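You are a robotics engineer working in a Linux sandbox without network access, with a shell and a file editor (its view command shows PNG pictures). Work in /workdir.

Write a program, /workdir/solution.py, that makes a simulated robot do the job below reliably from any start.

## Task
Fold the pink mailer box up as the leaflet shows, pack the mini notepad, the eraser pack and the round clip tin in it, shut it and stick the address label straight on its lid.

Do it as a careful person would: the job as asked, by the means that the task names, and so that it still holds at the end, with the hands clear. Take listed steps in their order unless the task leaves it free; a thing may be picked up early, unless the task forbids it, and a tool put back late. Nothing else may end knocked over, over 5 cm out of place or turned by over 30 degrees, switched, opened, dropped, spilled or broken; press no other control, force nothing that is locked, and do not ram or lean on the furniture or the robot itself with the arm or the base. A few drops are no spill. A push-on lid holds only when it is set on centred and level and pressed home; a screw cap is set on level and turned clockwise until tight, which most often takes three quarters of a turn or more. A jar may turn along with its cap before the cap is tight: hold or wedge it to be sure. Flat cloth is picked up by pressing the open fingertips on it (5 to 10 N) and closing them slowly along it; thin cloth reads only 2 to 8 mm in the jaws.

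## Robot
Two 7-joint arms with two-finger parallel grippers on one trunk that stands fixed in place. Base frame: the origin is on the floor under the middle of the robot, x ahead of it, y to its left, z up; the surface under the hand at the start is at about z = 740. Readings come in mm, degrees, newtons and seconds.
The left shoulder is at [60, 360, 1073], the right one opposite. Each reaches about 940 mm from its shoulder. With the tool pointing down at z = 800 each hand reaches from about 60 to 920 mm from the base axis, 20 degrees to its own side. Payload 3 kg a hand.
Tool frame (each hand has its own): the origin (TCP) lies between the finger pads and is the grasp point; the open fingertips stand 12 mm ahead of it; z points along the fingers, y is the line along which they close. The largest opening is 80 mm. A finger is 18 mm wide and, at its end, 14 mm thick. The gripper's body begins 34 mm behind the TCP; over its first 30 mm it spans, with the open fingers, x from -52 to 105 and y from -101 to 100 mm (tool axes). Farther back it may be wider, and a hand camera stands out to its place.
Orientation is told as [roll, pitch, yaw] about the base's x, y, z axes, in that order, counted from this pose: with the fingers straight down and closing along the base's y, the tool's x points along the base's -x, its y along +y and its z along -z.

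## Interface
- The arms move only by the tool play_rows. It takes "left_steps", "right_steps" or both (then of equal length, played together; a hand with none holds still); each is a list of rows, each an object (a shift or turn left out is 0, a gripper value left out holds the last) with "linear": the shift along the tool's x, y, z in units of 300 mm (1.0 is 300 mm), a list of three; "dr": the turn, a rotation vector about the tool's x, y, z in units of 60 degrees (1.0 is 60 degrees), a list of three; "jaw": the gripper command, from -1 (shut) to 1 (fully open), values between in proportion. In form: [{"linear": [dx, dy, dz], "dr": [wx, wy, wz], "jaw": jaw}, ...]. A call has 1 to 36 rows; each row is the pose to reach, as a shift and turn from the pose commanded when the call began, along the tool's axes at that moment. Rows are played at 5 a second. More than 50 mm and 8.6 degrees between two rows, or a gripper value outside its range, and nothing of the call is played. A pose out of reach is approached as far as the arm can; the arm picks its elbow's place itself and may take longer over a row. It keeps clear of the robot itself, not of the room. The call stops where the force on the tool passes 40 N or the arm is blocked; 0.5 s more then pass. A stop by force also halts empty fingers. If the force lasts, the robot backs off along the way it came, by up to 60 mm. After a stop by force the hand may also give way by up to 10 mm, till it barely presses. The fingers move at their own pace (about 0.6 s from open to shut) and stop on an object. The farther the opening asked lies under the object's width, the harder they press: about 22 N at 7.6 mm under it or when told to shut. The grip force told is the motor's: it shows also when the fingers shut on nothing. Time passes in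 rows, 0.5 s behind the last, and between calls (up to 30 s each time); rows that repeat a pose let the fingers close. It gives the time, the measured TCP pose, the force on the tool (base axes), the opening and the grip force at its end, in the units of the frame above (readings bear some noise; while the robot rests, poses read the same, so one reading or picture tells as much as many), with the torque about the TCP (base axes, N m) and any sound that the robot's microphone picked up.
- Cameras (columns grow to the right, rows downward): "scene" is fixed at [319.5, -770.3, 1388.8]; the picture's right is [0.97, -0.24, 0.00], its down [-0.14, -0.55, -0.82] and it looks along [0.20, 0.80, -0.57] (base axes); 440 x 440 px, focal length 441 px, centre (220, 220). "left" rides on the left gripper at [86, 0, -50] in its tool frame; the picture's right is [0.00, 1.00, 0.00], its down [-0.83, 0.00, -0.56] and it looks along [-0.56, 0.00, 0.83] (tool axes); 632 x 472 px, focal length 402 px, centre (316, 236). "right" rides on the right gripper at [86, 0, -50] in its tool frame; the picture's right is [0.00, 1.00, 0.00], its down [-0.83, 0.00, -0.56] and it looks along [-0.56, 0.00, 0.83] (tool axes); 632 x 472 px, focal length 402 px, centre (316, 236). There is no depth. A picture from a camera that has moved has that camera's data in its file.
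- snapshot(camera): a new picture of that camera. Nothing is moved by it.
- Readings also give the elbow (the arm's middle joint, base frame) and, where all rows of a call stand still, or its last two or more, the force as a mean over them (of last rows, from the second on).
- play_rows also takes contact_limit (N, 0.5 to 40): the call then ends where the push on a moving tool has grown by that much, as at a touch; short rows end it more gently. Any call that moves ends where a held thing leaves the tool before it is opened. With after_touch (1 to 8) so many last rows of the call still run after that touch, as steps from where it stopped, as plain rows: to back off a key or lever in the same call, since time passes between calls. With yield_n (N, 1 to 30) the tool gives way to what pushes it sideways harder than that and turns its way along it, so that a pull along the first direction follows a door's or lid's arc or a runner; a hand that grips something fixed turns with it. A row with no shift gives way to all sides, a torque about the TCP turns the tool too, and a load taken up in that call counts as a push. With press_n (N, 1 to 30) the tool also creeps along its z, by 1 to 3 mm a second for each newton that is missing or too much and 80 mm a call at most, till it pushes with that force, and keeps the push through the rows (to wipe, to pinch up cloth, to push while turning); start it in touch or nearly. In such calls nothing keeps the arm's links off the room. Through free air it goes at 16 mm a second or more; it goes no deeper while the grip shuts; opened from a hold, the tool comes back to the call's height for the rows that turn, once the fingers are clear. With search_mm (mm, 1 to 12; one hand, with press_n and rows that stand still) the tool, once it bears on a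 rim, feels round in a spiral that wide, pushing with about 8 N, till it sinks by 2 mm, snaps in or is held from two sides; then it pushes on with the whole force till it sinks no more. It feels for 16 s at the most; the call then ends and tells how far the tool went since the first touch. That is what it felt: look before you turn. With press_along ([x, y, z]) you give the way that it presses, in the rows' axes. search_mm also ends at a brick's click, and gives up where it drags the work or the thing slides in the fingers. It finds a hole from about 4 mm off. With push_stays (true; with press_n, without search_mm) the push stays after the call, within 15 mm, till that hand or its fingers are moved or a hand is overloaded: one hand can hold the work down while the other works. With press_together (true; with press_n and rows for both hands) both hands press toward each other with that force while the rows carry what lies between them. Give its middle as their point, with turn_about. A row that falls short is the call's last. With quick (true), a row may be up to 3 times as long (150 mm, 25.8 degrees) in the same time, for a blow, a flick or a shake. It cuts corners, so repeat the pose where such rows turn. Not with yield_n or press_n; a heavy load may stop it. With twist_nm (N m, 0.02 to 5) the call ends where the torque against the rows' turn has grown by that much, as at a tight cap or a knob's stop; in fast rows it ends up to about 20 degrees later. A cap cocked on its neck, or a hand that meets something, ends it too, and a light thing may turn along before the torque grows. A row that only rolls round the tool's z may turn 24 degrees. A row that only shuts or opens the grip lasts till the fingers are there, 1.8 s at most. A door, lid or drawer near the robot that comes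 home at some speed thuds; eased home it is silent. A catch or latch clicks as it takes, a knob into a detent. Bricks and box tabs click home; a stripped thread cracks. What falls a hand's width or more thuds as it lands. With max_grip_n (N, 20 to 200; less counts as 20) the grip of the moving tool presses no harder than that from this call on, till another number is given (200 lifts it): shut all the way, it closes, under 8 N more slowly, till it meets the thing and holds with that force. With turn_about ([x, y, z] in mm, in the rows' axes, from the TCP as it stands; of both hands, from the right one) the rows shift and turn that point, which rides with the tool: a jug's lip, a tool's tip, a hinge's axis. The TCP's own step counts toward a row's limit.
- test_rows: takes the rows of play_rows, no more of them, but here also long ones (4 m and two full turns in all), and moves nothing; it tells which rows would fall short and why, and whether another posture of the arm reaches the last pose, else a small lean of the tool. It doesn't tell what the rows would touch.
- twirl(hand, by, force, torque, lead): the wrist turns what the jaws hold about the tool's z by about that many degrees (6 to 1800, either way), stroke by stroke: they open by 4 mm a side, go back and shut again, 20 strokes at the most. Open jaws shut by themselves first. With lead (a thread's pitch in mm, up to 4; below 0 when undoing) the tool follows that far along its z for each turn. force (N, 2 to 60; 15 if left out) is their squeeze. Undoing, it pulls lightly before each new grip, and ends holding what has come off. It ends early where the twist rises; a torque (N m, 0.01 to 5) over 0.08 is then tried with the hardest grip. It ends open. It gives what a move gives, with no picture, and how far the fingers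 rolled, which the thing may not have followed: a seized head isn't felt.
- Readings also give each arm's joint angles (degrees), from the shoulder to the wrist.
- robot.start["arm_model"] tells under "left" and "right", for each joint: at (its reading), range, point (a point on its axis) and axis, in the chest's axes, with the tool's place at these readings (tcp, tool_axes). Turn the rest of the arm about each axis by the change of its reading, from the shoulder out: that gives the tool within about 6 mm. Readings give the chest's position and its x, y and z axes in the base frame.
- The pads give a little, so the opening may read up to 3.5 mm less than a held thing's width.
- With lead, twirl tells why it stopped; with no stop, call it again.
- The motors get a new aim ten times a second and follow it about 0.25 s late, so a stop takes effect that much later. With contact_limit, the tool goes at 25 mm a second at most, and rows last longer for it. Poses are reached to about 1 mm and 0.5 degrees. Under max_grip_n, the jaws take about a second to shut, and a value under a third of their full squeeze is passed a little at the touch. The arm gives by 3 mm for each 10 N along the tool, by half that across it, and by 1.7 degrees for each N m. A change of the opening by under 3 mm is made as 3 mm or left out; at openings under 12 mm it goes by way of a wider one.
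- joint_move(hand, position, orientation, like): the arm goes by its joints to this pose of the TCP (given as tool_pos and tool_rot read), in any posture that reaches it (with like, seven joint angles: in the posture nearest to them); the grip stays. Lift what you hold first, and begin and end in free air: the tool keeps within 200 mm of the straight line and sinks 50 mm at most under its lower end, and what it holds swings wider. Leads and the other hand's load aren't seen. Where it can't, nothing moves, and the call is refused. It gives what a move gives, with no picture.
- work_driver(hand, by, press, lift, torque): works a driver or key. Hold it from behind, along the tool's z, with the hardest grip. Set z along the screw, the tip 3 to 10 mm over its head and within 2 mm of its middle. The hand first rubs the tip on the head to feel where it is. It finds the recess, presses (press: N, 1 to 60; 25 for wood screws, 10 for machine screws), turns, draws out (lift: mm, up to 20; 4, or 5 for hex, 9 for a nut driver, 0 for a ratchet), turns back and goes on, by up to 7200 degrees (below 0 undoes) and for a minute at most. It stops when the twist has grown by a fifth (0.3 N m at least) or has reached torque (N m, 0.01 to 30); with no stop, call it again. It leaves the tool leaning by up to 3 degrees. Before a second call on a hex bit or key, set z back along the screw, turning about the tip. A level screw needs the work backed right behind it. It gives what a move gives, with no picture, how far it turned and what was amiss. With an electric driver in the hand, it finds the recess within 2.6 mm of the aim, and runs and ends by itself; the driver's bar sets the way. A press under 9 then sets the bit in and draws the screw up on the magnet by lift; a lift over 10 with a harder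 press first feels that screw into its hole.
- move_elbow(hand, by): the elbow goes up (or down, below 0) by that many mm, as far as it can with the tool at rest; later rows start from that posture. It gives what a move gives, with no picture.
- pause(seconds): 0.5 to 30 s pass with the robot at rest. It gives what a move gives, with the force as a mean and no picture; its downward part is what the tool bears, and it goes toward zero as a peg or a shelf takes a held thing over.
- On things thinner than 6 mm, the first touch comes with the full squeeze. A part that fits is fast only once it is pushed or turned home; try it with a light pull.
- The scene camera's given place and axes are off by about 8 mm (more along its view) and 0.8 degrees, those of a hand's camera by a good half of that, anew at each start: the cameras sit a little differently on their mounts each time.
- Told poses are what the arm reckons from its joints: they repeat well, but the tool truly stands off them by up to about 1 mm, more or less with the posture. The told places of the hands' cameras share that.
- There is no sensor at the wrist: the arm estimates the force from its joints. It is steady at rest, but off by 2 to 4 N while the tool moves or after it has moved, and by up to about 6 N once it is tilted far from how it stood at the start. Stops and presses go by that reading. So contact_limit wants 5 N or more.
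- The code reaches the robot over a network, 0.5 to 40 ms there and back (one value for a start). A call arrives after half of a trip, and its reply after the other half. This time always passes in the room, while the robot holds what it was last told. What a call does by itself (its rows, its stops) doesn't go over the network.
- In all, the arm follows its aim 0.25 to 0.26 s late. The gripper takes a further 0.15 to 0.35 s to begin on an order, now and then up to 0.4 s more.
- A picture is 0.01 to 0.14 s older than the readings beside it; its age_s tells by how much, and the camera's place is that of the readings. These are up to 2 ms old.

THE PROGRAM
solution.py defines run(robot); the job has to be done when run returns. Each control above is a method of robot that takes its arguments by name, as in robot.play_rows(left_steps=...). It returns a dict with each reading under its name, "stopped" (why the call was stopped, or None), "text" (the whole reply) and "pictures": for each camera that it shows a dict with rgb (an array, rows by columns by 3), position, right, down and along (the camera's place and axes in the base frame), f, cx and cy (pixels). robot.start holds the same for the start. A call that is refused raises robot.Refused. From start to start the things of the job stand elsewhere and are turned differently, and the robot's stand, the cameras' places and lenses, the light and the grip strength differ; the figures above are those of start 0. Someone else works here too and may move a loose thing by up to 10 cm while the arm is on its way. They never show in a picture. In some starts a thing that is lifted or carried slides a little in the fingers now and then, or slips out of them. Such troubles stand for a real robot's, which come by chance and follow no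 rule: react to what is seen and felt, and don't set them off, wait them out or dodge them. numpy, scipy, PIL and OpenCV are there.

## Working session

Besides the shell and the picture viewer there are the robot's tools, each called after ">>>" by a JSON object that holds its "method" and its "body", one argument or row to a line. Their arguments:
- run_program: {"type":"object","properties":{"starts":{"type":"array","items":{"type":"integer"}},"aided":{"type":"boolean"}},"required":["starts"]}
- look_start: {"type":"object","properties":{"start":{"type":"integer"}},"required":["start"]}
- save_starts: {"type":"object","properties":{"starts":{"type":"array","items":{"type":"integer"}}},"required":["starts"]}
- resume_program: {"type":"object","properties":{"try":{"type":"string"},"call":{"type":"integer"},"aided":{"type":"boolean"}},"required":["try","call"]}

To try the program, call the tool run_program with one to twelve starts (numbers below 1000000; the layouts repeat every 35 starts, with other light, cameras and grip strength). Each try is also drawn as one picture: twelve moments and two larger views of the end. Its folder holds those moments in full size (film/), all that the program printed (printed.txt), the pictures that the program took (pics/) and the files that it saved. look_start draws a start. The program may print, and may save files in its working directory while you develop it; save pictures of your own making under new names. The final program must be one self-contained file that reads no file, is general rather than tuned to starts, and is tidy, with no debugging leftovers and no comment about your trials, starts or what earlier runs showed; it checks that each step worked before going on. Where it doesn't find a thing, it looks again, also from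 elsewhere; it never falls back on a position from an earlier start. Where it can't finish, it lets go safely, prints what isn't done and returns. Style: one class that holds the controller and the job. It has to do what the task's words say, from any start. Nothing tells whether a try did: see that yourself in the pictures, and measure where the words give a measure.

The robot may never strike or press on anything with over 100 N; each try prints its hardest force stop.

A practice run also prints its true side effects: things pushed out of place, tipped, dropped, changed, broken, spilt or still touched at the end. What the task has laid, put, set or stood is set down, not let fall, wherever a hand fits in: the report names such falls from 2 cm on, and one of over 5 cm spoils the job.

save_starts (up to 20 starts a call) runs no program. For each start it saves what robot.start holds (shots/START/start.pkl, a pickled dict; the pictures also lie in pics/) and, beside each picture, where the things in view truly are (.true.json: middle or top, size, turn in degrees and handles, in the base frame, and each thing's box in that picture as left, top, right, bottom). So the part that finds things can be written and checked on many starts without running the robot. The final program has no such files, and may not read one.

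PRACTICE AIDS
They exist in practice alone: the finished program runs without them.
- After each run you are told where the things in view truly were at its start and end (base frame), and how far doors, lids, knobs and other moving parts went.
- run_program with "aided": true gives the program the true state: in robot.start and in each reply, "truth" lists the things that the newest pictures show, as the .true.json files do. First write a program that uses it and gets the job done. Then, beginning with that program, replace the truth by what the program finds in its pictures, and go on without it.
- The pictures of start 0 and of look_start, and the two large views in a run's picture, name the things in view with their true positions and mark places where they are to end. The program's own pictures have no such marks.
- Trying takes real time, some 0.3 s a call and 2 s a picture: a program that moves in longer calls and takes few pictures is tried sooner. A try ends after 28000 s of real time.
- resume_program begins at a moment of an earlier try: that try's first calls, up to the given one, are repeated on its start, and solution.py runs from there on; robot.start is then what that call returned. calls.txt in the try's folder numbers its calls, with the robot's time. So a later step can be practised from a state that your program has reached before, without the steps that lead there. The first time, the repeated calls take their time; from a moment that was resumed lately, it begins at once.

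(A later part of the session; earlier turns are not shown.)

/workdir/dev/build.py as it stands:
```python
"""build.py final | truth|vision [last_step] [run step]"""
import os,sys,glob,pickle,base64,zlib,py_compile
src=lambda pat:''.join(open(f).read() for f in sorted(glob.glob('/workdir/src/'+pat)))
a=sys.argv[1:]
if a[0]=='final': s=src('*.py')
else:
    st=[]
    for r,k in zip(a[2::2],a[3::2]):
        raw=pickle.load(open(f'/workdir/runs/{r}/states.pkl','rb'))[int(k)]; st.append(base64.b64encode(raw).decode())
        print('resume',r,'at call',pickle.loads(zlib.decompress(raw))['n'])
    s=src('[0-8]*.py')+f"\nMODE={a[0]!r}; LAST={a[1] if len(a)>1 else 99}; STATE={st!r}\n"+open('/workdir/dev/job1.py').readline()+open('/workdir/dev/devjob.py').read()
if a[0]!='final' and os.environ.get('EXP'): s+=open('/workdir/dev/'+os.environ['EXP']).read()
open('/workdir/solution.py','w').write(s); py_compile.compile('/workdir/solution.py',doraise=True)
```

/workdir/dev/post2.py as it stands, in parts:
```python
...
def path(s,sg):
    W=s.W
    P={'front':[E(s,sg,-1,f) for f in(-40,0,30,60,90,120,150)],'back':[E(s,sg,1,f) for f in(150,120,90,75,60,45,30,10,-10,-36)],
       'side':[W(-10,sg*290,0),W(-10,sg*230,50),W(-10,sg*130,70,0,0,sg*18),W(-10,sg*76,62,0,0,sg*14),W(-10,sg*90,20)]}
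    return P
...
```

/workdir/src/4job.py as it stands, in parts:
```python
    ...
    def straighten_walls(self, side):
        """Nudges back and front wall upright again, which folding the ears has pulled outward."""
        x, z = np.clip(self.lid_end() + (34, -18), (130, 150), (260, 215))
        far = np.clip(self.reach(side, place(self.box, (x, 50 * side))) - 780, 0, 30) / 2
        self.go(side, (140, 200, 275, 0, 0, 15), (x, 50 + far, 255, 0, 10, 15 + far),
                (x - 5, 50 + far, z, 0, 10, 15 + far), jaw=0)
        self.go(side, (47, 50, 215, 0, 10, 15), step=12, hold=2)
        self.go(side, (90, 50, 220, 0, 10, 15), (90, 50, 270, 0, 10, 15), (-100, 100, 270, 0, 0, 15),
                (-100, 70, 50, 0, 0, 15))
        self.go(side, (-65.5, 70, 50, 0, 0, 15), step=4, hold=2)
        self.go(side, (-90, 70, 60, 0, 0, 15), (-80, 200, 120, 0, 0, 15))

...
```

>>> {"method": "resume_program", "body": {
  "try": "105_start2122",
  "call": 221
}}

```text
start 2122: the program ran to its end; ended at 500 s after 16 calls; force stops 0; side effects: none; picture: runs/109_start2122/film.png
truly, at the start (base frame, mm): pink mailer box middle [576.0, 83.0, 741.0], turned -90.0 degrees; mini notepad middle [476.0, 384.0, 748.0], turned 124.0 degrees; pink mailer box inside top [580.0, 83.0, 743.0], turned -90.0 degrees; eraser pack middle [598.0, 383.0, 748.0], turned 130.0 degrees; round clip tin middle [684.0, 275.0, 748.0], turned -15.0 degrees; address label middle [457.0, -329.0, 815.0], turned -93.0 degrees; pink mailer box right inner wall middle [576.0, -120.0, 741.0], turned to 0.0 degrees (shut 90.0, open 0.0); pink mailer box right wall top middle [576.0, -83.0, 741.0], turned to 0.0 degrees (shut 90.0, open 0.0); pink mailer box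 right outer wall middle [576.0, -45.0, 741.0], turned to -0.0 degrees (shut 90.0, open 0.0); pink mailer box left inner wall middle [576.0, 286.0, 741.0], turned to 0.0 degrees (shut 90.0, open 0.0); pink mailer box right back ear middle [665.0, -32.0, 741.0], turned to 0.0 degrees (shut 90.0, open 0.0); pink mailer box left wall top middle [576.0, 249.0, 741.0], turned to 0.0 degrees (shut 90.0, open 0.0); pink mailer box right front ear middle [486.0, -32.0, 741.0], turned to -0.0 degrees (shut 90.0, open 0.0); pink mailer box left front ear middle [486.0, 198.0, 741.0], turned to -0.0 degrees (shut 90.0, open 0.0); pink mailer box left outer wall middle [576.0, 211.0, 741.0], turned to -0.0 degrees (shut 90.0, open 0.0); label feeder middle [500.0, -331.0, 777.0], turned -93.0 degrees
truly, at the end (base frame, mm): pink mailer box middle [568.0, 143.0, 742.0], turned -92.0 degrees; mini notepad middle [476.0, 384.0, 748.0], turned 124.0 degrees; pink mailer box inside top [572.0, 142.0, 743.0], turned -92.0 degrees; eraser pack middle [712.0, 402.0, 748.0], turned 128.0 degrees; round clip tin middle [727.0, 283.0, 748.0], turned -4.0 degrees; pink mailer box tuck flap middle [678.0, 138.0, 944.0], turned to 1.1 degrees (shut 90.0, open 0.0); pink mailer box left lid wing middle [662.0, 246.0, 861.0], turned to 0.0 degrees (shut 90.0, open 0.0); pink mailer box lid middle [657.0, 139.0, 861.0], turned to 2.4 degrees (shut 90.0, open 0.0); pink mailer box right lid wing middle [653.0, 31.0, 861.0], turned to 0.1 degrees (shut 90.0, open 0.0); pink mailer box left front ear middle [499.0, 259.0, 771.0], turned to -18.9 degrees (shut 90.0, open 0.0); pink mailer box left back ear middle [646.0, 253.0, 771.0], turned to -18.8 degrees (shut 90.0, open 0.0); pink mailer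 box front wall middle [502.0, 145.0, 774.0], turned to 73.7 degrees (shut 90.0, open 0.0); pink mailer box back wall middle [634.0, 140.0, 775.0], turned to 73.4 degrees (shut 90.0, open 0.0); pink mailer box left outer wall middle [573.0, 271.0, 742.0], turned to -0.0 degrees (shut 90.0, open 0.0); pink mailer box left wall top middle [574.0, 308.0, 742.0], turned to 0.5 degrees (shut 90.0, open 0.0); pink mailer box right inner wall middle [560.0, -60.0, 742.0], turned to -0.0 degrees (shut 90.0, open 0.0)
truly, parts that move: pink mailer box right inner wall turns from 90 (shut) to 0 (open) degrees: 0 at the start, 0 to 0 on the way, -0 at the end; pink mailer box right wall top turns from 90 (shut) to 0 (open) degrees: 0 at the start, 0 to 0 on the way, 0 at the end; pink mailer box right outer wall turns from 90 (shut) to 0 (open) degrees: -0 at the start, -0 to -0 on the way, 0 at the end; pink mailer box left inner wall turns from 90 (shut) to 0 (open) degrees: 0 at the start, 0 to 0 on the way, 0 at the end; pink mailer box right back ear turns from 90 (shut) to 0 (open) degrees: 0 at the start, 0 to 87.8 on the way, 87.7 at the end; pink mailer box left wall top turns from 90 (shut) to 0 (open) degrees: 0 at the start, 0 to 0.5 on the way, 0.5 at the end; pink mailer box right front ear turns from 90 (shut) to 0 (open) degrees: -0 at the start, -0 to 90.3 on the way, 90.3 at the end; pink mailer box left front ear turns from 90 (shut) to 0 (open) degrees: -0 at the start, -19 to -0 on the way, -18.9 at the end
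[144.  49. 216.   0.  10.  15.] [ 31.6  80.4 -42.5   5.4  60.2  96.5  32.1] [ 363.1 -239.1 1065.9] t: 467.8
left_tool_pos: [561.5, 241.0, 755.4]
left_tool_rot: [0.0, -0.4, -3.7]
left_wrist_force: [-0.7, 2.8, 24.6]
left_still pressing with: 25
left_wrist_torque: [-0.14, 0.05, -0.03]
left_width: 76.1
left_grasp_force: 0.3
left_joint angles: [-42.2, 48.9, 49.8, 126.0, -67.3, 38.6, 53.7]
left_elbow: 
play_ ['rise', 'run'] ('r', [710, 84, 970], [32, 80, -49, 6, 67, 97, 32]) right hand out of reach, approached as far as the arm can: row 1 (row 1: joint 4 at its end (1 is at the shoulder); short by 35.0 mm and 0.0 degrees)
play_ ['back_off', 'run'] ('l', [561, 241, 755], [-42, 49, 50, 126, -67, 38, 54]) 
play_ ['rise', 'back_off'] ('l', [560, 241, 1017], [-77, 32, 96, 128, -37, 62, 37]) 
play_ ['park', 'back_off'] ('l', [560, 432, 1027], [-97, 49, 100, 127, -51, 74, -17]) 
joint ['bend_elbow', 'back_off'] ('r', [679, 62, 995], [60, 54, -53, 65, 58, 85, 13]) 
play_ ['rise', 'back_off'] ('r', [671, 57, 1025], [62, 51, -54, 67, 56, 87, 13]) 
play_ ['park', 'back_off'] ('r', [561, -331, 1028], [107, 18, -106, 130, 21, 57, -58]) 
18.86348697530078 [  9. 473. 276. -47.   0.   0.]
play_ ['measure', 'run'] ('l', [548, 247, 1026], [-83, 52, 102, 133, -51, 63, -15]) ('r', [536, -125, 1026], [123, 20, -101, 131, 35, 50, -57]) 
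play_ ['set_swivel', 'elbows_up'] ('r', [661, -400, 981], [58, 37, -71, 110, 40, 63, -30]) 
joint ['set_swivel', 'elbows_up'] ('r', [661, -401, 981], [41, 22, -48, 112, 20, 55, -17]) 
joint ['set_swivel', 'elbows_up'] ('r', [661, -400, 981], [-3, 15, 0, 113, 0, 52, -4]) 
play_ ['set_swivel', 'elbows_up'] ('r', [535, -126, 1028], [10, -4, 15, 132, 10, 44, -40]) 
play_ ['set_swivel', 'elbows_up'] ('l', [660, 472, 982], [-74, 44, 75, 108, -46, 67, 18]) 
joint ['set_swivel', 'elbows_up'] ('l', [660, 473, 982], [-58, 25, 52, 110, -23, 57, 5]) 
joint ['set_swivel', 'elbows_up'] ('l', [660, 472, 981], [-10, 16, 0, 111, 0, 53, -11]) 
play_ ['set_swivel', 'elbows_up'] ('l', [549, 247, 1027], [-1, -8, 12, 136, 13, 46, -60]) 
1.1381915623015424 [-22. 267. 276. -60.  -5.   9.]
```

```bash
cd /workdir && sed -i 's/(x, 50 \* side))) - 780, 0, 30) \/ 2/(x, 50 * side))) - 765, 0, 30) \/ 2/' src/4job.py && python dev/build.py vision >/dev/null && KIN=0 timeout 200 python dev/dry.py 22; python dev/build.py final; diff solution.py bak/final_105.py; awk 'length>120' solution.py | wc -l; tail -5 solution.py; python - <<'EOF'
import glob, os, sys, numpy as np
from PIL import Image, ImageDraw
ds=[d for d in sorted(glob.glob('runs/105_start*')) if not d.endswith('2122')]
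W,H=260,236
sheet=Image.new('RGB',(W*6,H*4))
for i,d in enumerate(ds):
    L=sorted(glob.glob(d+'/pics/*_left.png'),key=lambda p:int(os.path.basename(p).split('_')[0]))
    for r,p in enumerate((L[-6] if int(os.path.basename(L[-1]).split('_')[0])-int(os.path.basename(L[-5]).split('_')[0])<60 else L[-5],L[-1])):
        im=Image.open(p).convert('RGB').crop((80,70,440,397)).resize((W,H),Image.LANCZOS)
        ImageDraw.Draw(im).text((4,4),d[-4:]+' '+os.path.basename(p),fill=(255,255,0))
        sheet.paste(im,((i%6)*W,((i//6)*2+r)*H))
sheet.save('/tmp/a.png')
EOF
```

```text
22 [575.4  83.2   0.1] c525,35,0 c485,-13,-10 park era [720. 400.] park tin [730. 280.] >565,131,-10 >535,-1,0
  t=944 
343,352d342
<     def bend_elbow(self, side):
<         """Draws in an arm that is stretched straight or beyond, from where rows do not bring it back."""
<         joints, position = self.sense(side, "joint angles"), self.sense(side, "tool_pos")
<         if joints[3] < 30:
<             joints[3] = 65
<             position += np.r_[0.05 * (SHOULDER * (1, side) - position[:2]), 25]
<             self.reading = self.robot.joint_move(hand=HAND[side], position=position.tolist(), like=joints.tolist(),
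<                                                  orientation=self.sense(side, "tool_rot").tolist())
<             self.aim[side] = self.measured(side, self.aim[side][3])
< 
1350,1352c1340
<         far = np.clip(self.reach(side, place(self.box, (x, 50 * side))) - 765, 0, 30) / 2
<         self.go(side, (140, 200, 275, 0, 0, 15), (x, 50 + far, 255, 0, 10, 15 + far),
<                 (x - 5, 50 + far, z, 0, 10, 15 + far), jaw=0)
---
>         self.go(side, (140, 200, 275, 0, 0, 15), (x, 50, 255, 0, 10, 15), (x - 5, 50, z, 0, 10, 15), jaw=0)
1686d1673
<                     self.bend_elbow(side)
0
            print(f"Giving up, as {trouble}. Not done: {', '.join(what for what, *_ in [step, *steps])}.")


def run(robot):
    MailerJob(robot).work()
```

View /tmp/a.png

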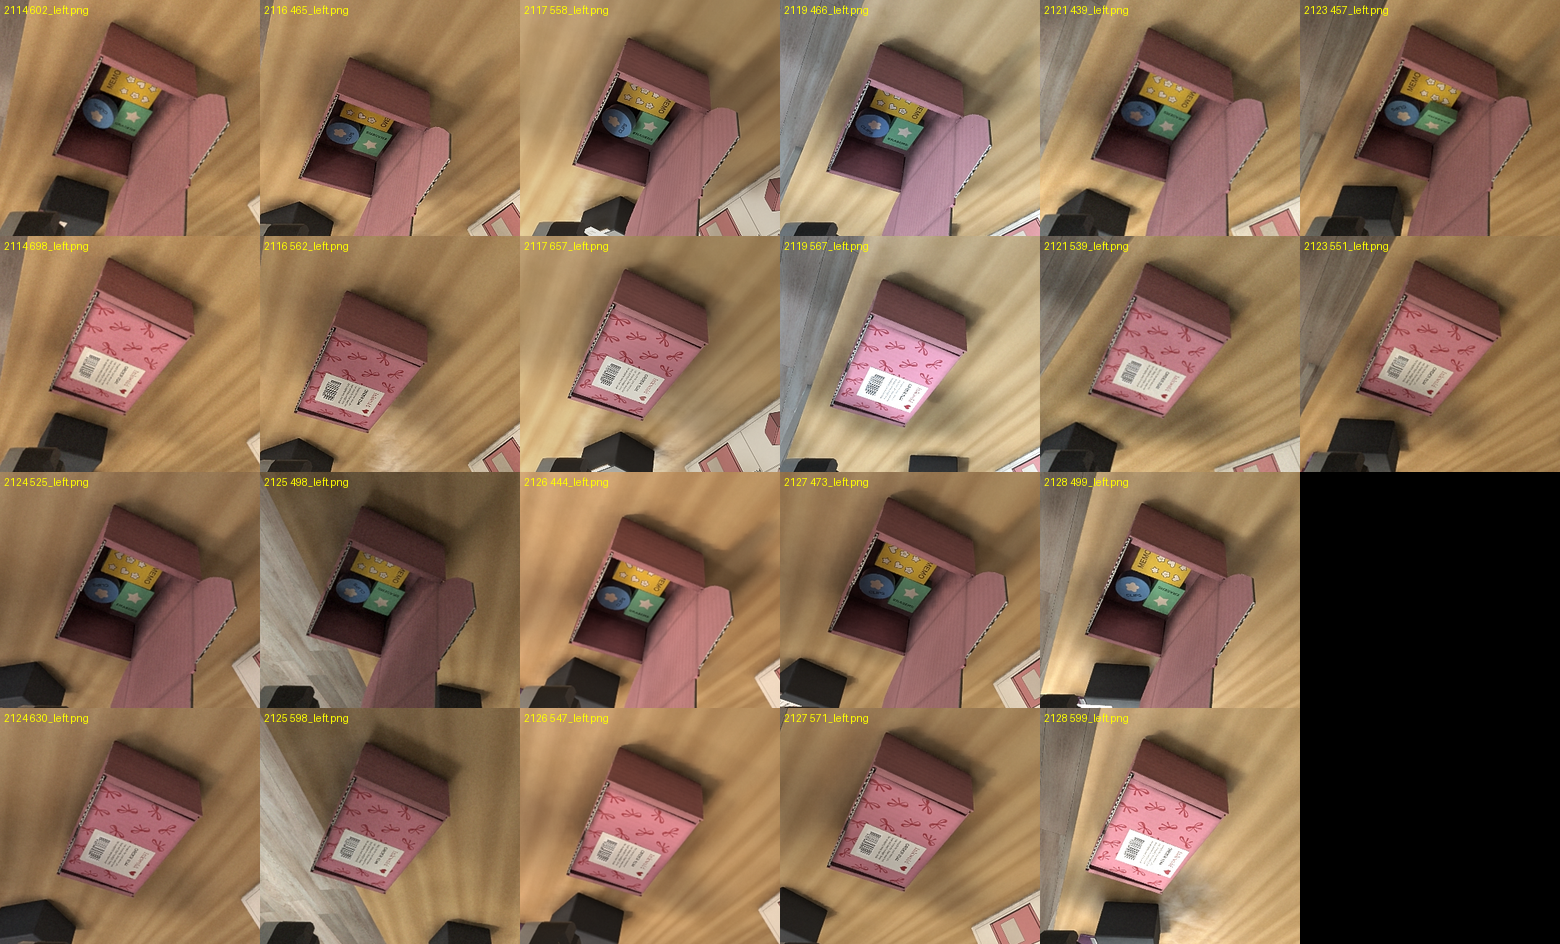

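>>> {"method": "run_program", "body": {
  "starts": [2129,2130,2132,2133,2134,2135,2137,2140,2155,2157]
}}

```text
start 2129: the program ran to its end; ended at 1306 s after 614 calls; force stops 0; side effects: none; picture: runs/110_start2129/film.png
truly, at the start (base frame, mm): pink mailer box middle [553.0, -179.0, 741.0], turned -35.0 degrees; mini notepad middle [498.0, 231.0, 748.0], turned -156.0 degrees; pink mailer box inside top [555.0, -175.0, 743.0], turned -35.0 degrees; eraser pack middle [556.0, 132.0, 748.0], turned 164.0 degrees; round clip tin middle [425.0, 36.0, 748.0], turned 16.0 degrees; address label middle [486.0, -442.0, 815.0], turned -87.0 degrees; pink mailer box left lid wing middle [567.0, 31.0, 741.0], turned to 0.0 degrees (shut 90.0, open 0.0); label feeder middle [529.0, -440.0, 777.0], turned -87.0 degrees; pink mailer box right front ear middle [597.0, -318.0, 741.0], turned to -0.0 degrees (shut 90.0, open 0.0); pink mailer box tuck flap middle [704.0, 40.0, 741.0], turned to -0.0 degrees (shut 90.0, open 0.0); pink mailer box right outer wall middle [659.0, -251.0, 741.0], turned to -0.0 degrees (shut 90.0, open 0.0); pink mailer box right wall top middle [690.0, -273.0, 741.0], turned to 0.0 degrees (shut 90.0, open 0.0); pink mailer box right inner wall middle [720.0, -294.0, 741.0], turned to 0.0 degrees (shut 90.0, open 0.0); pink mailer box lid middle [656.0, -30.0, 741.0], turned to -0.0 degrees (shut 90.0, open 0.0); pink mailer box front wall middle [502.0, -253.0, 741.0], turned to 0.0 degrees (shut 90.0, open 0.0); pink mailer box left back ear middle [509.0, -40.0, 741.0], turned to 0.0 degrees (shut 90.0, open 0.0)
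truly, at the end (base frame, mm): pink mailer box middle [517.0, -61.0, 741.0], turned -93.0 degrees; address label middle [520.0, -80.0, 810.0], turned -92.0 degrees; pink mailer box right wall top middle [512.0, -151.0, 811.0], turned to 87.5 degrees (shut 90.0, open 0.0); pink mailer box left wall top middle [521.0, 29.0, 810.0], turned to 91.5 degrees (shut 90.0, open 0.0); pink mailer box left lid wing middle [522.0, 17.0, 783.0], turned to 98.8 degrees (shut 90.0, open 0.0); pink mailer box left outer wall middle [521.0, 33.0, 776.0], turned to 89.6 degrees (shut 90.0, open 0.0); pink mailer box right outer wall middle [512.0, -154.0, 776.0], turned to 89.6 degrees (shut 90.0, open 0.0); pink mailer box right lid wing middle [515.0, -137.0, 783.0], turned to 103.0 degrees (shut 90.0, open 0.0); pink mailer box right inner wall middle [513.0, -147.0, 777.0], turned to 91.9 degrees (shut 90.0, open 0.0); pink mailer box left inner wall middle [521.0, 26.0, 776.0], turned to 87.9 degrees (shut 90.0, open 0.0); pink mailer box lid middle [517.0, -61.0, 808.0], turned to 91.5 degrees (shut 90.0, open 0.0); pink mailer box front wall middle [460.0, -58.0, 776.0], turned to 89.4 degrees (shut 90.0, open 0.0); pink mailer box tuck flap middle [463.0, -58.0, 775.0], turned to 88.1 degrees (shut 90.0, open 0.0); label feeder middle [529.0, -440.0, 777.0], turned -87.0 degrees; pink mailer box back wall middle [573.0, -63.0, 776.0], turned to 90.9 degrees (shut 90.0, open 0.0)
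truly, parts that move: pink mailer box left lid wing turns from 90 (shut) to 0 (open) degrees: 0 at the start, 0 to 172 on the way, 98.8 at the end; pink mailer box right front ear turns from 90 (shut) to 0 (open) degrees: -0 at the start, -40.9 to 156.5 on the way, 89.5 at the end; pink mailer box tuck flap turns from 90 (shut) to 0 (open) degrees: -0 at the start, -0.9 to 114.2 on the way, 88.1 at the end; pink mailer box right outer wall turns from 90 (shut) to 0 (open) degrees: -0 at the start, -0 to 90.4 on the way, 89.6 at the end; pink mailer box right wall top turns from 90 (shut) to 0 (open) degrees: 0 at the start, 0 to 89.3 on the way, 87.5 at the end; pink mailer box right inner wall turns from 90 (shut) to 0 (open) degrees: 0 at the start, -0.1 to 140.5 on the way, 91.9 at the end; pink mailer box lid turns from 90 (shut) to 0 (open) degrees: -0 at the start, -0.6 to 91.5 on the way, 91.5 at the end; pink mailer box front wall turns from 90 (shut) to 0 (open) degrees: 0 at the start, 0 to 152.6 on the way, 89.4 at the end

start 2130: the program ran to its end; ended at 1565 s after 747 calls; force stops 3, the hardest at 40 N; side effects: none; picture: runs/110_start2130/film.png
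truly, at the start (base frame, mm): pink mailer box middle [548.0, -22.0, 741.0], turned -83.0 degrees; mini notepad middle [552.0, 288.0, 748.0], turned -109.0 degrees; pink mailer box inside top [552.0, -21.0, 743.0], turned -83.0 degrees; eraser pack middle [716.0, 242.0, 748.0], turned -175.0 degrees; round clip tin middle [653.0, 349.0, 748.0], turned 105.0 degrees; address label middle [665.0, -225.0, 815.0], turned -99.0 degrees; pink mailer box right wall top middle [568.0, -187.0, 741.0], turned to 0.0 degrees (shut 90.0, open 0.0); pink mailer box right outer wall middle [563.0, -149.0, 741.0], turned to -0.0 degrees (shut 90.0, open 0.0); pink mailer box right inner wall middle [572.0, -224.0, 741.0], turned to 0.0 degrees (shut 90.0, open 0.0); pink mailer box right front ear middle [473.0, -147.0, 741.0], turned to -0.0 degrees (shut 90.0, open 0.0); label feeder middle [708.0, -232.0, 777.0], turned -99.0 degrees; pink mailer box right back ear middle [651.0, -126.0, 741.0], turned to 0.0 degrees (shut 90.0, open 0.0); pink mailer box left inner wall middle [525.0, 180.0, 741.0], turned to 0.0 degrees (shut 90.0, open 0.0); pink mailer box left wall top middle [529.0, 143.0, 741.0], turned to 0.0 degrees (shut 90.0, open 0.0); pink mailer box front wall middle [458.0, -32.0, 741.0], turned to 0.0 degrees (shut 90.0, open 0.0); pink mailer box left outer wall middle [533.0, 105.0, 741.0], turned to -0.0 degrees (shut 90.0, open 0.0)
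truly, at the end (base frame, mm): address label middle [524.0, 62.0, 810.0], turned -87.0 degrees; pink mailer box left wall top middle [510.0, 170.0, 811.0], turned to 88.8 degrees (shut 90.0, open 0.0); pink mailer box right wall top middle [520.0, -10.0, 811.0], turned to 87.6 degrees (shut 90.0, open 0.0); pink mailer box left lid wing middle [513.0, 158.0, 783.0], turned to 97.9 degrees (shut 90.0, open 0.0); pink mailer box left outer wall middle [510.0, 173.0, 776.0], turned to 89.6 degrees (shut 90.0, open 0.0); pink mailer box left inner wall middle [510.0, 166.0, 777.0], turned to 90.6 degrees (shut 90.0, open 0.0); pink mailer box right outer wall middle [520.0, -13.0, 776.0], turned to 89.6 degrees (shut 90.0, open 0.0); pink mailer box lid middle [515.0, 80.0, 808.0], turned to 91.5 degrees (shut 90.0, open 0.0); pink mailer box right lid wing middle [520.0, 4.0, 783.0], turned to 103.0 degrees (shut 90.0, open 0.0); pink mailer box right inner wall middle [519.0, -6.0, 777.0], turned to 91.8 degrees (shut 90.0, open 0.0); pink mailer box front wall middle [458.0, 77.0, 776.0], turned to 89.4 degrees (shut 90.0, open 0.0); pink mailer box tuck flap middle [461.0, 77.0, 775.0], turned to 88.1 degrees (shut 90.0, open 0.0); pink mailer box back wall middle [571.0, 83.0, 776.0], turned to 90.9 degrees (shut 90.0, open 0.0); label feeder middle [708.0, -232.0, 777.0], turned -99.0 degrees
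truly, parts that move: pink mailer box right wall top turns from 90 (shut) to 0 (open) degrees: 0 at the start, 0 to 89.7 on the way, 87.6 at the end; pink mailer box right outer wall turns from 90 (shut) to 0 (open) degrees: -0 at the start, -0.8 to 90.5 on the way, 89.6 at the end; pink mailer box right inner wall turns from 90 (shut) to 0 (open) degrees: 0 at the start, 0 to 126.8 on the way, 91.8 at the end; pink mailer box right front ear turns from 90 (shut) to 0 (open) degrees: -0 at the start, -41.9 to 102.8 on the way, 89.5 at the end; pink mailer box right back ear turns from 90 (shut) to 0 (open) degrees: 0 at the start, -43.7 to 149.9 on the way, 89.5 at the end; pink mailer box left inner wall turns from 90 (shut) to 0 (open) degrees: 0 at the start, -0.2 to 140.3 on the way, 90.6 at the end; pink mailer box left wall top turns from 90 (shut) to 0 (open) degrees: 0 at the start, -0.6 to 91.5 on the way, 88.8 at the end; pink mailer box front wall turns from 90 (shut) to 0 (open) degrees: 0 at the start, 0 to 152.9 on the way, 89.4 at the end
fold the right front ear: stopped in row 6 (left hand): the held thing left the tool; the commanded pose is now the measured one
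fold the right back ear: stopped in row 6 (right hand): the force on the tool passed its limit at 40 N (the readings are from after the stop) (hand on the other arm); the commanded pose is now the measured one
pack the eraser pack: stopped in row 1 (left hand): the held thing left the tool; the commanded pose is now the measured one
pack the eraser pack: stopped in row 6 (left hand): the held thing left the tool; the commanded pose is now the measured one
pack the eraser pack: stopped in row 2 (left hand): the held thing left the tool; the commanded pose is now the measured one

start 2132: the program ran to its end; ended at 1198 s after 526 calls; force stops 1, the hardest at 40 N; side effects: none; picture: runs/110_start2132/film.png
truly, at the start (base frame, mm): pink mailer box middle [571.0, -13.0, 741.0], turned -105.0 degrees; mini notepad middle [865.0, 240.0, 748.0], turned 6.0 degrees; pink mailer box inside top [574.0, -14.0, 743.0], turned -105.0 degrees; eraser pack middle [724.0, 326.0, 748.0], turned 47.0 degrees; round clip tin middle [551.0, 314.0, 748.0], turned -68.0 degrees; address label middle [534.0, -371.0, 815.0], turned -57.0 degrees; label feeder middle [570.0, -347.0, 777.0], turned -57.0 degrees; pink mailer box right back ear middle [626.0, -148.0, 741.0], turned to 0.0 degrees (shut 90.0, open 0.0); pink mailer box right inner wall middle [517.0, -209.0, 741.0], turned to 0.0 degrees (shut 90.0, open 0.0); pink mailer box right wall top middle [526.0, -173.0, 741.0], turned to 0.0 degrees (shut 90.0, open 0.0); pink mailer box right lid wing middle [716.0, -165.0, 741.0], turned to 0.0 degrees (shut 90.0, open 0.0); pink mailer box right outer wall middle [537.0, -136.0, 741.0], turned to -0.0 degrees (shut 90.0, open 0.0); pink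 mailer box left inner wall middle [625.0, 183.0, 741.0], turned to 0.0 degrees (shut 90.0, open 0.0); pink mailer box back wall middle [658.0, -37.0, 741.0], turned to -0.0 degrees (shut 90.0, open 0.0); pink mailer box left wall top middle [615.0, 147.0, 741.0], turned to 0.0 degrees (shut 90.0, open 0.0); pink mailer box right front ear middle [454.0, -100.0, 741.0], turned to -0.0 degrees (shut 90.0, open 0.0)
truly, at the end (base frame, mm): address label middle [547.0, -9.0, 810.0], turned -88.0 degrees; pink mailer box right wall top middle [549.0, -77.0, 811.0], turned to 87.2 degrees (shut 90.0, open 0.0); pink mailer box left wall top middle [545.0, 103.0, 811.0], turned to 87.4 degrees (shut 90.0, open 0.0); label feeder middle [569.0, -348.0, 777.0], turned -57.0 degrees; pink mailer box right outer wall middle [549.0, -80.0, 776.0], turned to 89.6 degrees (shut 90.0, open 0.0); pink mailer box left outer wall middle [544.0, 107.0, 776.0], turned to 89.6 degrees (shut 90.0, open 0.0); pink mailer box left lid wing middle [547.0, 91.0, 783.0], turned to 98.5 degrees (shut 90.0, open 0.0); pink mailer box right lid wing middle [550.0, -63.0, 783.0], turned to 103.1 degrees (shut 90.0, open 0.0); pink mailer box right inner wall middle [549.0, -73.0, 777.0], turned to 92.2 degrees (shut 90.0, open 0.0); pink mailer box left inner wall middle [545.0, 99.0, 777.0], turned to 92.0 degrees (shut 90.0, open 0.0); pink mailer box lid middle [547.0, 13.0, 808.0], turned to 91.5 degrees (shut 90.0, open 0.0); pink mailer box back wall middle [603.0, 14.0, 776.0], turned to 90.9 degrees (shut 90.0, open 0.0); pink mailer box front wall middle [490.0, 12.0, 776.0], turned to 89.4 degrees (shut 90.0, open 0.0); pink mailer box tuck flap middle [493.0, 12.0, 775.0], turned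 to 88.1 degrees (shut 90.0, open 0.0)
truly, parts that move: pink mailer box right back ear turns from 90 (shut) to 0 (open) degrees: 0 at the start, -45.2 to 155.2 on the way, 89.5 at the end; pink mailer box right inner wall turns from 90 (shut) to 0 (open) degrees: 0 at the start, -0.1 to 140.6 on the way, 92.2 at the end; pink mailer box right wall top turns from 90 (shut) to 0 (open) degrees: 0 at the start, -0.1 to 89.2 on the way, 87.2 at the end; pink mailer box right lid wing turns from 90 (shut) to 0 (open) degrees: 0 at the start, 0 to 172 on the way, 103.1 at the end; pink mailer box right outer wall turns from 90 (shut) to 0 (open) degrees: -0 at the start, -0 to 90.4 on the way, 89.6 at the end; pink mailer box left inner wall turns from 90 (shut) to 0 (open) degrees: 0 at the start, -0.2 to 140.5 on the way, 92 at the end; pink mailer box back wall turns from 90 (shut) to 0 (open) degrees: -0 at the start, -0.2 to 153.6 on the way, 90.9 at the end; pink mailer box left wall top turns from 90 (shut) to 0 (open) degrees: 0 at the start, -0.5 to 90 on the way, 87.4 at the end

start 2133: the program ran to its end; ended at 1065 s after 480 calls; force stops 0; side effects: none; picture: runs/110_start2133/film.png
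truly, at the start (base frame, mm): pink mailer box middle [563.0, 59.0, 741.0], turned -108.0 degrees; mini notepad middle [533.0, 319.0, 748.0], turned 60.0 degrees; pink mailer box inside top [567.0, 58.0, 743.0], turned -108.0 degrees; eraser pack middle [797.0, 307.0, 748.0], turned 86.0 degrees; round clip tin middle [761.0, 204.0, 748.0], turned -128.0 degrees; address label middle [587.0, -400.0, 815.0], turned -64.0 degrees; label feeder middle [626.0, -381.0, 777.0], turned -64.0 degrees; pink mailer box left front ear middle [512.0, 196.0, 741.0], turned to -0.0 degrees (shut 90.0, open 0.0); pink mailer box left inner wall middle [624.0, 253.0, 741.0], turned to 0.0 degrees (shut 90.0, open 0.0); pink mailer box right lid wing middle [702.0, -98.0, 741.0], turned to 0.0 degrees (shut 90.0, open 0.0); pink mailer box left wall top middle [613.0, 217.0, 741.0], turned to 0.0 degrees (shut 90.0, open 0.0); pink mailer box right back ear middle [614.0, -78.0, 741.0], turned to 0.0 degrees (shut 90.0, open 0.0); pink mailer box left outer wall middle [602.0, 181.0, 741.0], turned to -0.0 degrees (shut 90.0, open 0.0); pink mailer box right inner wall middle [502.0, -135.0, 741.0], turned to 0.0 degrees (shut 90.0, open 0.0); pink mailer box right wall top middle [513.0, -99.0, 741.0], turned to 0.0 degrees (shut 90.0, open 0.0); pink mailer box right outer wall middle [524.0, -63.0, 741.0], turned to -0.0 degrees (shut 90.0, open 0.0)
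truly, at the end (base frame, mm): address label middle [542.0, -15.0, 810.0], turned -88.0 degrees; pink mailer box left wall top middle [539.0, 95.0, 811.0], turned to 87.5 degrees (shut 90.0, open 0.0); pink mailer box right wall top middle [545.0, -86.0, 811.0], turned to 88.2 degrees (shut 90.0, open 0.0); pink mailer box left lid wing middle [541.0, 83.0, 783.0], turned to 98.6 degrees (shut 90.0, open 0.0); pink mailer box left outer wall middle [539.0, 98.0, 776.0], turned to 89.6 degrees (shut 90.0, open 0.0); pink mailer box right outer wall middle [545.0, -89.0, 776.0], turned to 89.6 degrees (shut 90.0, open 0.0); pink mailer box right lid wing middle [546.0, -71.0, 783.0], turned to 103.1 degrees (shut 90.0, open 0.0); pink mailer box left inner wall middle [539.0, 91.0, 777.0], turned to 91.9 degrees (shut 90.0, open 0.0); pink mailer box right inner wall middle [545.0, -82.0, 777.0], turned to 91.2 degrees (shut 90.0, open 0.0); pink mailer box lid middle [543.0, 5.0, 808.0], turned to 91.5 degrees (shut 90.0, open 0.0); pink mailer box front wall middle [485.0, 3.0, 776.0], turned to 89.4 degrees (shut 90.0, open 0.0); pink mailer box tuck flap middle [488.0, 3.0, 775.0], turned to 88.1 degrees (shut 90.0, open 0.0); pink mailer box back wall middle [598.0, 6.0, 776.0], turned to 90.9 degrees (shut 90.0, open 0.0); label feeder middle [625.0, -381.0, 777.0], turned -64.0 degrees; purple drawer frame middle [545.0, -540.0, 763.0], turned -90.0 degrees
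truly, parts that move: pink mailer box left front ear turns from 90 (shut) to 0 (open) degrees: -0 at the start, -44.2 to 154.7 on the way, 89.5 at the end; pink mailer box left inner wall turns from 90 (shut) to 0 (open) degrees: 0 at the start, -0.2 to 139.9 on the way, 91.9 at the end; pink mailer box right lid wing turns from 90 (shut) to 0 (open) degrees: 0 at the start, 0 to 172 on the way, 103.1 at the end; pink mailer box left wall top turns from 90 (shut) to 0 (open) degrees: 0 at the start, -0.5 to 89.7 on the way, 87.5 at the end; pink mailer box right back ear turns from 90 (shut) to 0 (open) degrees: 0 at the start, -43.3 to 152.7 on the way, 89.5 at the end; pink mailer box left outer wall turns from 90 (shut) to 0 (open) degrees: -0 at the start, -0.4 to 90.5 on the way, 89.6 at the end; pink mailer box right inner wall turns from 90 (shut) to 0 (open) degrees: 0 at the start, 0 to 141.1 on the way, 91.2 at the end; pink mailer box right wall top turns from 90 (shut) to 0 (open) degrees: 0 at the start, -0.2 to 89.5 on the way, 88.2 at the end

start 2134: the program ran to its end; ended at 1126 s after 510 calls; force stops 0; side effects: none; picture: runs/110_start2134/film.png
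truly, at the start (base frame, mm): pink mailer box middle [492.0, -92.0, 741.0], turned -99.0 degrees; mini notepad middle [414.0, 180.0, 748.0], turned 5.0 degrees; pink mailer box inside top [496.0, -93.0, 743.0], turned -99.0 degrees; eraser pack middle [631.0, 190.0, 748.0], turned 38.0 degrees; round clip tin middle [460.0, 284.0, 748.0], turned -24.0 degrees; address label middle [546.0, -434.0, 815.0], turned -86.0 degrees; pink mailer box right back ear middle [562.0, -220.0, 741.0], turned to 0.0 degrees (shut 90.0, open 0.0); pink mailer box right outer wall middle [471.0, -219.0, 741.0], turned to -0.0 degrees (shut 90.0, open 0.0); pink mailer box right wall top middle [465.0, -256.0, 741.0], turned to 0.0 degrees (shut 90.0, open 0.0); pink mailer box right inner wall middle [459.0, -293.0, 741.0], turned to 0.0 degrees (shut 90.0, open 0.0); pink mailer box back wall middle [582.0, -107.0, 741.0], turned to -0.0 degrees (shut 90.0, open 0.0); pink mailer box right front ear middle [385.0, -192.0, 741.0], turned to -0.0 degrees (shut 90.0, open 0.0); pink mailer box right lid wing middle [652.0, -228.0, 741.0], turned to 0.0 degrees (shut 90.0, open 0.0); pink mailer box front wall middle [402.0, -78.0, 741.0], turned to 0.0 degrees (shut 90.0, open 0.0); pink mailer box lid middle [670.0, -121.0, 741.0], turned to -0.0 degrees (shut 90.0, open 0.0); label feeder middle [589.0, -430.0, 777.0], turned -86.0 degrees
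truly, at the end (base frame, mm): address label middle [540.0, -108.0, 810.0], turned -88.0 degrees; pink mailer box right wall top middle [543.0, -179.0, 811.0], turned to 88.5 degrees (shut 90.0, open 0.0); pink mailer box left wall top middle [538.0, 1.0, 811.0], turned to 86.4 degrees (shut 90.0, open 0.0); pink mailer box right lid wing middle [544.0, -165.0, 783.0], turned to 103.0 degrees (shut 90.0, open 0.0); pink mailer box right outer wall middle [543.0, -182.0, 776.0], turned to 89.6 degrees (shut 90.0, open 0.0); pink mailer box right inner wall middle [543.0, -175.0, 777.0], turned to 90.9 degrees (shut 90.0, open 0.0); pink mailer box lid middle [541.0, -89.0, 808.0], turned to 91.5 degrees (shut 90.0, open 0.0); pink mailer box left outer wall middle [538.0, 5.0, 776.0], turned to 89.6 degrees (shut 90.0, open 0.0); pink mailer box left lid wing middle [540.0, -11.0, 783.0], turned to 98.7 degrees (shut 90.0, open 0.0); pink mailer box left inner wall middle [538.0, -2.0, 777.0], turned to 93.0 degrees (shut 90.0, open 0.0); pink mailer box front wall middle [483.0, -91.0, 776.0], turned to 89.4 degrees (shut 90.0, open 0.0); pink mailer box tuck flap middle [487.0, -90.0, 775.0], turned to 88.1 degrees (shut 90.0, open 0.0); pink mailer box back wall middle [596.0, -87.0, 776.0], turned to 90.9 degrees (shut 90.0, open 0.0); label feeder middle [589.0, -430.0, 777.0], turned -86.0 degrees
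truly, parts that move: pink mailer box right back ear turns from 90 (shut) to 0 (open) degrees: 0 at the start, -42.5 to 152.8 on the way, 89.5 at the end; pink mailer box right outer wall turns from 90 (shut) to 0 (open) degrees: -0 at the start, -0 to 90.5 on the way, 89.6 at the end; pink mailer box right wall top turns from 90 (shut) to 0 (open) degrees: 0 at the start, 0 to 90 on the way, 88.5 at the end; pink mailer box right inner wall turns from 90 (shut) to 0 (open) degrees: 0 at the start, 0 to 140.7 on the way, 90.9 at the end; pink mailer box back wall turns from 90 (shut) to 0 (open) degrees: -0 at the start, -0 to 152.9 on the way, 90.9 at the end; pink mailer box right front ear turns from 90 (shut) to 0 (open) degrees: -0 at the start, -41.1 to 156.5 on the way, 89.5 at the end; pink mailer box right lid wing turns from 90 (shut) to 0 (open) degrees: 0 at the start, 0 to 172 on the way, 103 at the end; pink mailer box front wall turns from 90 (shut) to 0 (open) degrees: 0 at the start, 0 to 152.4 on the way, 89.4 at the end

start 2135: the program ran to its end; ended at 1116 s after 511 calls; force stops 0; side effects: none; picture: runs/110_start2135/film.png
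truly, at the start (base frame, mm): pink mailer box middle [461.0, -8.0, 741.0], turned -100.0 degrees; mini notepad middle [459.0, 330.0, 748.0], turned -101.0 degrees; pink mailer box inside top [464.0, -9.0, 743.0], turned -100.0 degrees; eraser pack middle [623.0, 186.0, 748.0], turned -102.0 degrees; round clip tin middle [407.0, 236.0, 748.0], turned 23.0 degrees; address label middle [624.0, -355.0, 815.0], turned -104.0 degrees; pink mailer box right lid wing middle [619.0, -146.0, 741.0], turned to 0.0 degrees (shut 90.0, open 0.0); pink mailer box lid middle [638.0, -40.0, 741.0], turned to -0.0 degrees (shut 90.0, open 0.0); pink mailer box right back ear middle [528.0, -137.0, 741.0], turned to 0.0 degrees (shut 90.0, open 0.0); pink mailer box tuck flap middle [722.0, -56.0, 741.0], turned to -0.0 degrees (shut 90.0, open 0.0); pink mailer box left inner wall middle [497.0, 192.0, 741.0], turned to 0.0 degrees (shut 90.0, open 0.0); pink mailer box back wall middle [550.0, -24.0, 741.0], turned to -0.0 degrees (shut 90.0, open 0.0); pink mailer box left wall top middle [490.0, 155.0, 741.0], turned to 0.0 degrees (shut 90.0, open 0.0); pink mailer box right outer wall middle [438.0, -134.0, 741.0], turned to -0.0 degrees (shut 90.0, open 0.0); label feeder middle [666.0, -365.0, 777.0], turned -104.0 degrees; pink mailer box left lid wing middle [657.0, 66.0, 741.0], turned to 0.0 degrees (shut 90.0, open 0.0)
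truly, at the end (base frame, mm): address label middle [518.0, -33.0, 810.0], turned -91.0 degrees; pink mailer box left wall top middle [510.0, 77.0, 811.0], turned to 85.6 degrees (shut 90.0, open 0.0); pink mailer box right wall top middle [506.0, -103.0, 811.0], turned to 87.7 degrees (shut 90.0, open 0.0); pink mailer box left lid wing middle [512.0, 66.0, 783.0], turned to 98.1 degrees (shut 90.0, open 0.0); pink mailer box left outer wall middle [510.0, 81.0, 776.0], turned to 89.6 degrees (shut 90.0, open 0.0); pink mailer box right outer wall middle [506.0, -106.0, 776.0], turned to 89.6 degrees (shut 90.0, open 0.0); pink mailer box right lid wing middle [508.0, -89.0, 783.0], turned to 103.1 degrees (shut 90.0, open 0.0); pink mailer box left inner wall middle [510.0, 74.0, 777.0], turned to 93.8 degrees (shut 90.0, open 0.0); pink mailer box right inner wall middle [506.0, -99.0, 777.0], turned to 91.7 degrees (shut 90.0, open 0.0); pink mailer box lid middle [509.0, -13.0, 808.0], turned to 91.5 degrees (shut 90.0, open 0.0); pink mailer box front wall middle [451.0, -11.0, 776.0], turned to 89.4 degrees (shut 90.0, open 0.0); pink mailer box tuck flap middle [454.0, -11.0, 775.0], turned to 88.1 degrees (shut 90.0, open 0.0); pink mailer box back wall middle [564.0, -14.0, 776.0], turned to 90.9 degrees (shut 90.0, open 0.0); label feeder middle [666.0, -365.0, 777.0], turned -104.0 degrees; yellow drawer frame middle [570.0, -540.0, 763.0], turned -90.0 degrees
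truly, parts that move: pink mailer box right lid wing turns from 90 (shut) to 0 (open) degrees: 0 at the start, 0 to 172 on the way, 103.1 at the end; pink mailer box lid turns from 90 (shut) to 0 (open) degrees: -0 at the start, -2.5 to 91.5 on the way, 91.5 at the end; pink mailer box right back ear turns from 90 (shut) to 0 (open) degrees: 0 at the start, -44.2 to 153.7 on the way, 89.5 at the end; pink mailer box tuck flap turns from 90 (shut) to 0 (open) degrees: -0 at the start, -0 to 114.6 on the way, 88.1 at the end; pink mailer box left inner wall turns from 90 (shut) to 0 (open) degrees: 0 at the start, -0.2 to 139.8 on the way, 93.8 at the end; pink mailer box back wall turns from 90 (shut) to 0 (open) degrees: -0 at the start, -0 to 153.5 on the way, 90.9 at the end; pink mailer box left wall top turns from 90 (shut) to 0 (open) degrees: 0 at the start, -0.5 to 89 on the way, 85.6 at the end; pink mailer box right outer wall turns from 90 (shut) to 0 (open) degrees: -0 at the start, -0.1 to 90.4 on the way, 89.6 at the end

start 2137: the program ran to its end; ended at 1320 s after 636 calls; force stops 1, the hardest at 40 N; side effects: none; picture: runs/110_start2137/film.png
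truly, at the start (base frame, mm): pink mailer box middle [468.0, 29.0, 741.0], turned -83.0 degrees; mini notepad middle [642.0, 297.0, 748.0], turned -14.0 degrees; pink mailer box inside top [472.0, 29.0, 743.0], turned -83.0 degrees; eraser pack middle [540.0, 234.0, 748.0], turned -27.0 degrees; round clip tin middle [554.0, 346.0, 748.0], turned -68.0 degrees; address label middle [381.0, -371.0, 815.0], turned -106.0 degrees; pink mailer box right wall top middle [488.0, -136.0, 741.0], turned to 0.0 degrees (shut 90.0, open 0.0); pink mailer box right outer wall middle [483.0, -98.0, 741.0], turned to -0.0 degrees (shut 90.0, open 0.0); pink mailer box right inner wall middle [492.0, -173.0, 741.0], turned to 0.0 degrees (shut 90.0, open 0.0); pink mailer box left inner wall middle [443.0, 230.0, 741.0], turned to 0.0 degrees (shut 90.0, open 0.0); pink mailer box right back ear middle [571.0, -75.0, 741.0], turned to 0.0 degrees (shut 90.0, open 0.0); pink mailer box left wall top middle [447.0, 193.0, 741.0], turned to 0.0 degrees (shut 90.0, open 0.0); pink mailer box right front ear middle [393.0, -96.0, 741.0], turned to -0.0 degrees (shut 90.0, open 0.0); pink mailer box left outer wall middle [452.0, 156.0, 741.0], turned to -0.0 degrees (shut 90.0, open 0.0); pink mailer box left back ear middle [543.0, 154.0, 741.0], turned to 0.0 degrees (shut 90.0, open 0.0); pink mailer box right lid wing middle [660.0, -56.0, 741.0], turned to 0.0 degrees (shut 90.0, open 0.0)
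truly, at the end (base frame, mm): address label middle [542.0, -56.0, 810.0], turned -87.0 degrees; pink mailer box left wall top middle [527.0, 54.0, 810.0], turned to 91.5 degrees (shut 90.0, open 0.0); pink mailer box right wall top middle [533.0, -126.0, 811.0], turned to 87.9 degrees (shut 90.0, open 0.0); pink mailer box left lid wing middle [529.0, 42.0, 783.0], turned to 98.6 degrees (shut 90.0, open 0.0); pink mailer box left outer wall middle [526.0, 58.0, 776.0], turned to 89.6 degrees (shut 90.0, open 0.0); pink mailer box left inner wall middle [527.0, 51.0, 776.0], turned to 87.9 degrees (shut 90.0, open 0.0); pink mailer box right outer wall middle [534.0, -129.0, 776.0], turned to 89.6 degrees (shut 90.0, open 0.0); pink mailer box right lid wing middle [534.0, -112.0, 783.0], turned to 103.0 degrees (shut 90.0, open 0.0); pink mailer box right inner wall middle [533.0, -122.0, 777.0], turned to 91.5 degrees (shut 90.0, open 0.0); pink mailer box lid middle [530.0, -36.0, 808.0], turned to 91.4 degrees (shut 90.0, open 0.0); label feeder middle [422.0, -383.0, 777.0], turned -106.0 degrees; pink mailer box front wall middle [473.0, -38.0, 776.0], turned to 89.4 degrees (shut 90.0, open 0.0); pink mailer box tuck flap middle [476.0, -38.0, 775.0], turned to 88.2 degrees (shut 90.0, open 0.0); pink mailer box back wall middle [586.0, -34.0, 776.0], turned to 91.0 degrees (shut 90.0, open 0.0); purple drawer frame middle [395.0, -540.0, 763.0], turned -90.0 degrees; leaflet middle [886.0, 78.0, 873.0], turned -88.0 degrees
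truly, parts that move: pink mailer box right wall top turns from 90 (shut) to 0 (open) degrees: 0 at the start, 0 to 89.7 on the way, 87.9 at the end; pink mailer box right outer wall turns from 90 (shut) to 0 (open) degrees: -0 at the start, -0 to 90.5 on the way, 89.6 at the end; pink mailer box right inner wall turns from 90 (shut) to 0 (open) degrees: 0 at the start, 0 to 140.2 on the way, 91.5 at the end; pink mailer box left inner wall turns from 90 (shut) to 0 (open) degrees: 0 at the start, -0.2 to 136.2 on the way, 87.9 at the end; pink mailer box right back ear turns from 90 (shut) to 0 (open) degrees: 0 at the start, -43.3 to 155.5 on the way, 89.5 at the end; pink mailer box left wall top turns from 90 (shut) to 0 (open) degrees: 0 at the start, -0.6 to 94 on the way, 91.5 at the end; pink mailer box right front ear turns from 90 (shut) to 0 (open) degrees: -0 at the start, -42.3 to 155.7 on the way, 89.5 at the end; pink mailer box left outer wall turns from 90 (shut) to 0 (open) degrees: -0 at the start, -0.3 to 90.5 on the way, 89.6 at the end

start 2140: the program ran to its end; ended at 1364 s after 643 calls; force stops 0; side effects: none; picture: runs/110_start2140/film.png
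truly, at the start (base frame, mm): pink mailer box middle [676.0, -78.0, 741.0], turned 67.0 degrees; mini notepad middle [508.0, 203.0, 748.0], turned -170.0 degrees; pink mailer box inside top [672.0, -76.0, 743.0], turned 67.0 degrees; eraser pack middle [639.0, 189.0, 748.0], turned -141.0 degrees; round clip tin middle [583.0, 298.0, 748.0], turned 24.0 degrees; address label middle [580.0, -450.0, 815.0], turned -72.0 degrees; pink mailer box right lid wing middle [552.0, 92.0, 741.0], turned to 0.0 degrees (shut 90.0, open 0.0); pink mailer box left inner wall middle [596.0, -265.0, 741.0], turned to 0.0 degrees (shut 90.0, open 0.0); pink mailer box left wall top middle [611.0, -231.0, 741.0], turned to 0.0 degrees (shut 90.0, open 0.0); pink mailer box left outer wall middle [626.0, -196.0, 741.0], turned to -0.0 degrees (shut 90.0, open 0.0); pink mailer box left back ear middle [548.0, -149.0, 741.0], turned to 0.0 degrees (shut 90.0, open 0.0); label feeder middle [621.0, -437.0, 777.0], turned -72.0 degrees; pink mailer box left front ear middle [713.0, -219.0, 741.0], turned to -0.0 degrees (shut 90.0, open 0.0); pink mailer box left lid wing middle [468.0, -106.0, 741.0], turned to 0.0 degrees (shut 90.0, open 0.0); pink mailer box right back ear middle [638.0, 63.0, 741.0], turned to 0.0 degrees (shut 90.0, open 0.0); pink mailer box tuck flap middle [431.0, 26.0, 741.0], turned to -0.0 degrees (shut 90.0, open 0.0)
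truly, at the end (base frame, mm): address label middle [557.0, -30.0, 810.0], turned -81.0 degrees; pink mailer box left wall top middle [540.0, 78.0, 811.0], turned to 86.9 degrees (shut 90.0, open 0.0); pink mailer box right wall top middle [567.0, -100.0, 811.0], turned to 88.3 degrees (shut 90.0, open 0.0); pink mailer box left lid wing middle [543.0, 67.0, 783.0], turned to 97.9 degrees (shut 90.0, open 0.0); pink mailer box left outer wall middle [539.0, 82.0, 776.0], turned to 89.6 degrees (shut 90.0, open 0.0); pink mailer box right outer wall middle [568.0, -103.0, 776.0], turned to 89.6 degrees (shut 90.0, open 0.0); pink mailer box right lid wing middle [567.0, -86.0, 783.0], turned to 103.1 degrees (shut 90.0, open 0.0); pink mailer box left inner wall middle [540.0, 75.0, 777.0], turned to 92.5 degrees (shut 90.0, open 0.0); pink mailer box right inner wall middle [567.0, -96.0, 777.0], turned to 91.1 degrees (shut 90.0, open 0.0); pink mailer box lid middle [554.0, -11.0, 808.0], turned to 91.5 degrees (shut 90.0, open 0.0); pink mailer box front wall middle [497.0, -20.0, 776.0], turned to 89.4 degrees (shut 90.0, open 0.0); pink mailer box tuck flap middle [500.0, -19.0, 775.0], turned to 88.1 degrees (shut 90.0, open 0.0); pink mailer box back wall middle [609.0, -2.0, 776.0], turned to 90.9 degrees (shut 90.0, open 0.0); label feeder middle [621.0, -437.0, 777.0], turned -72.0 degrees
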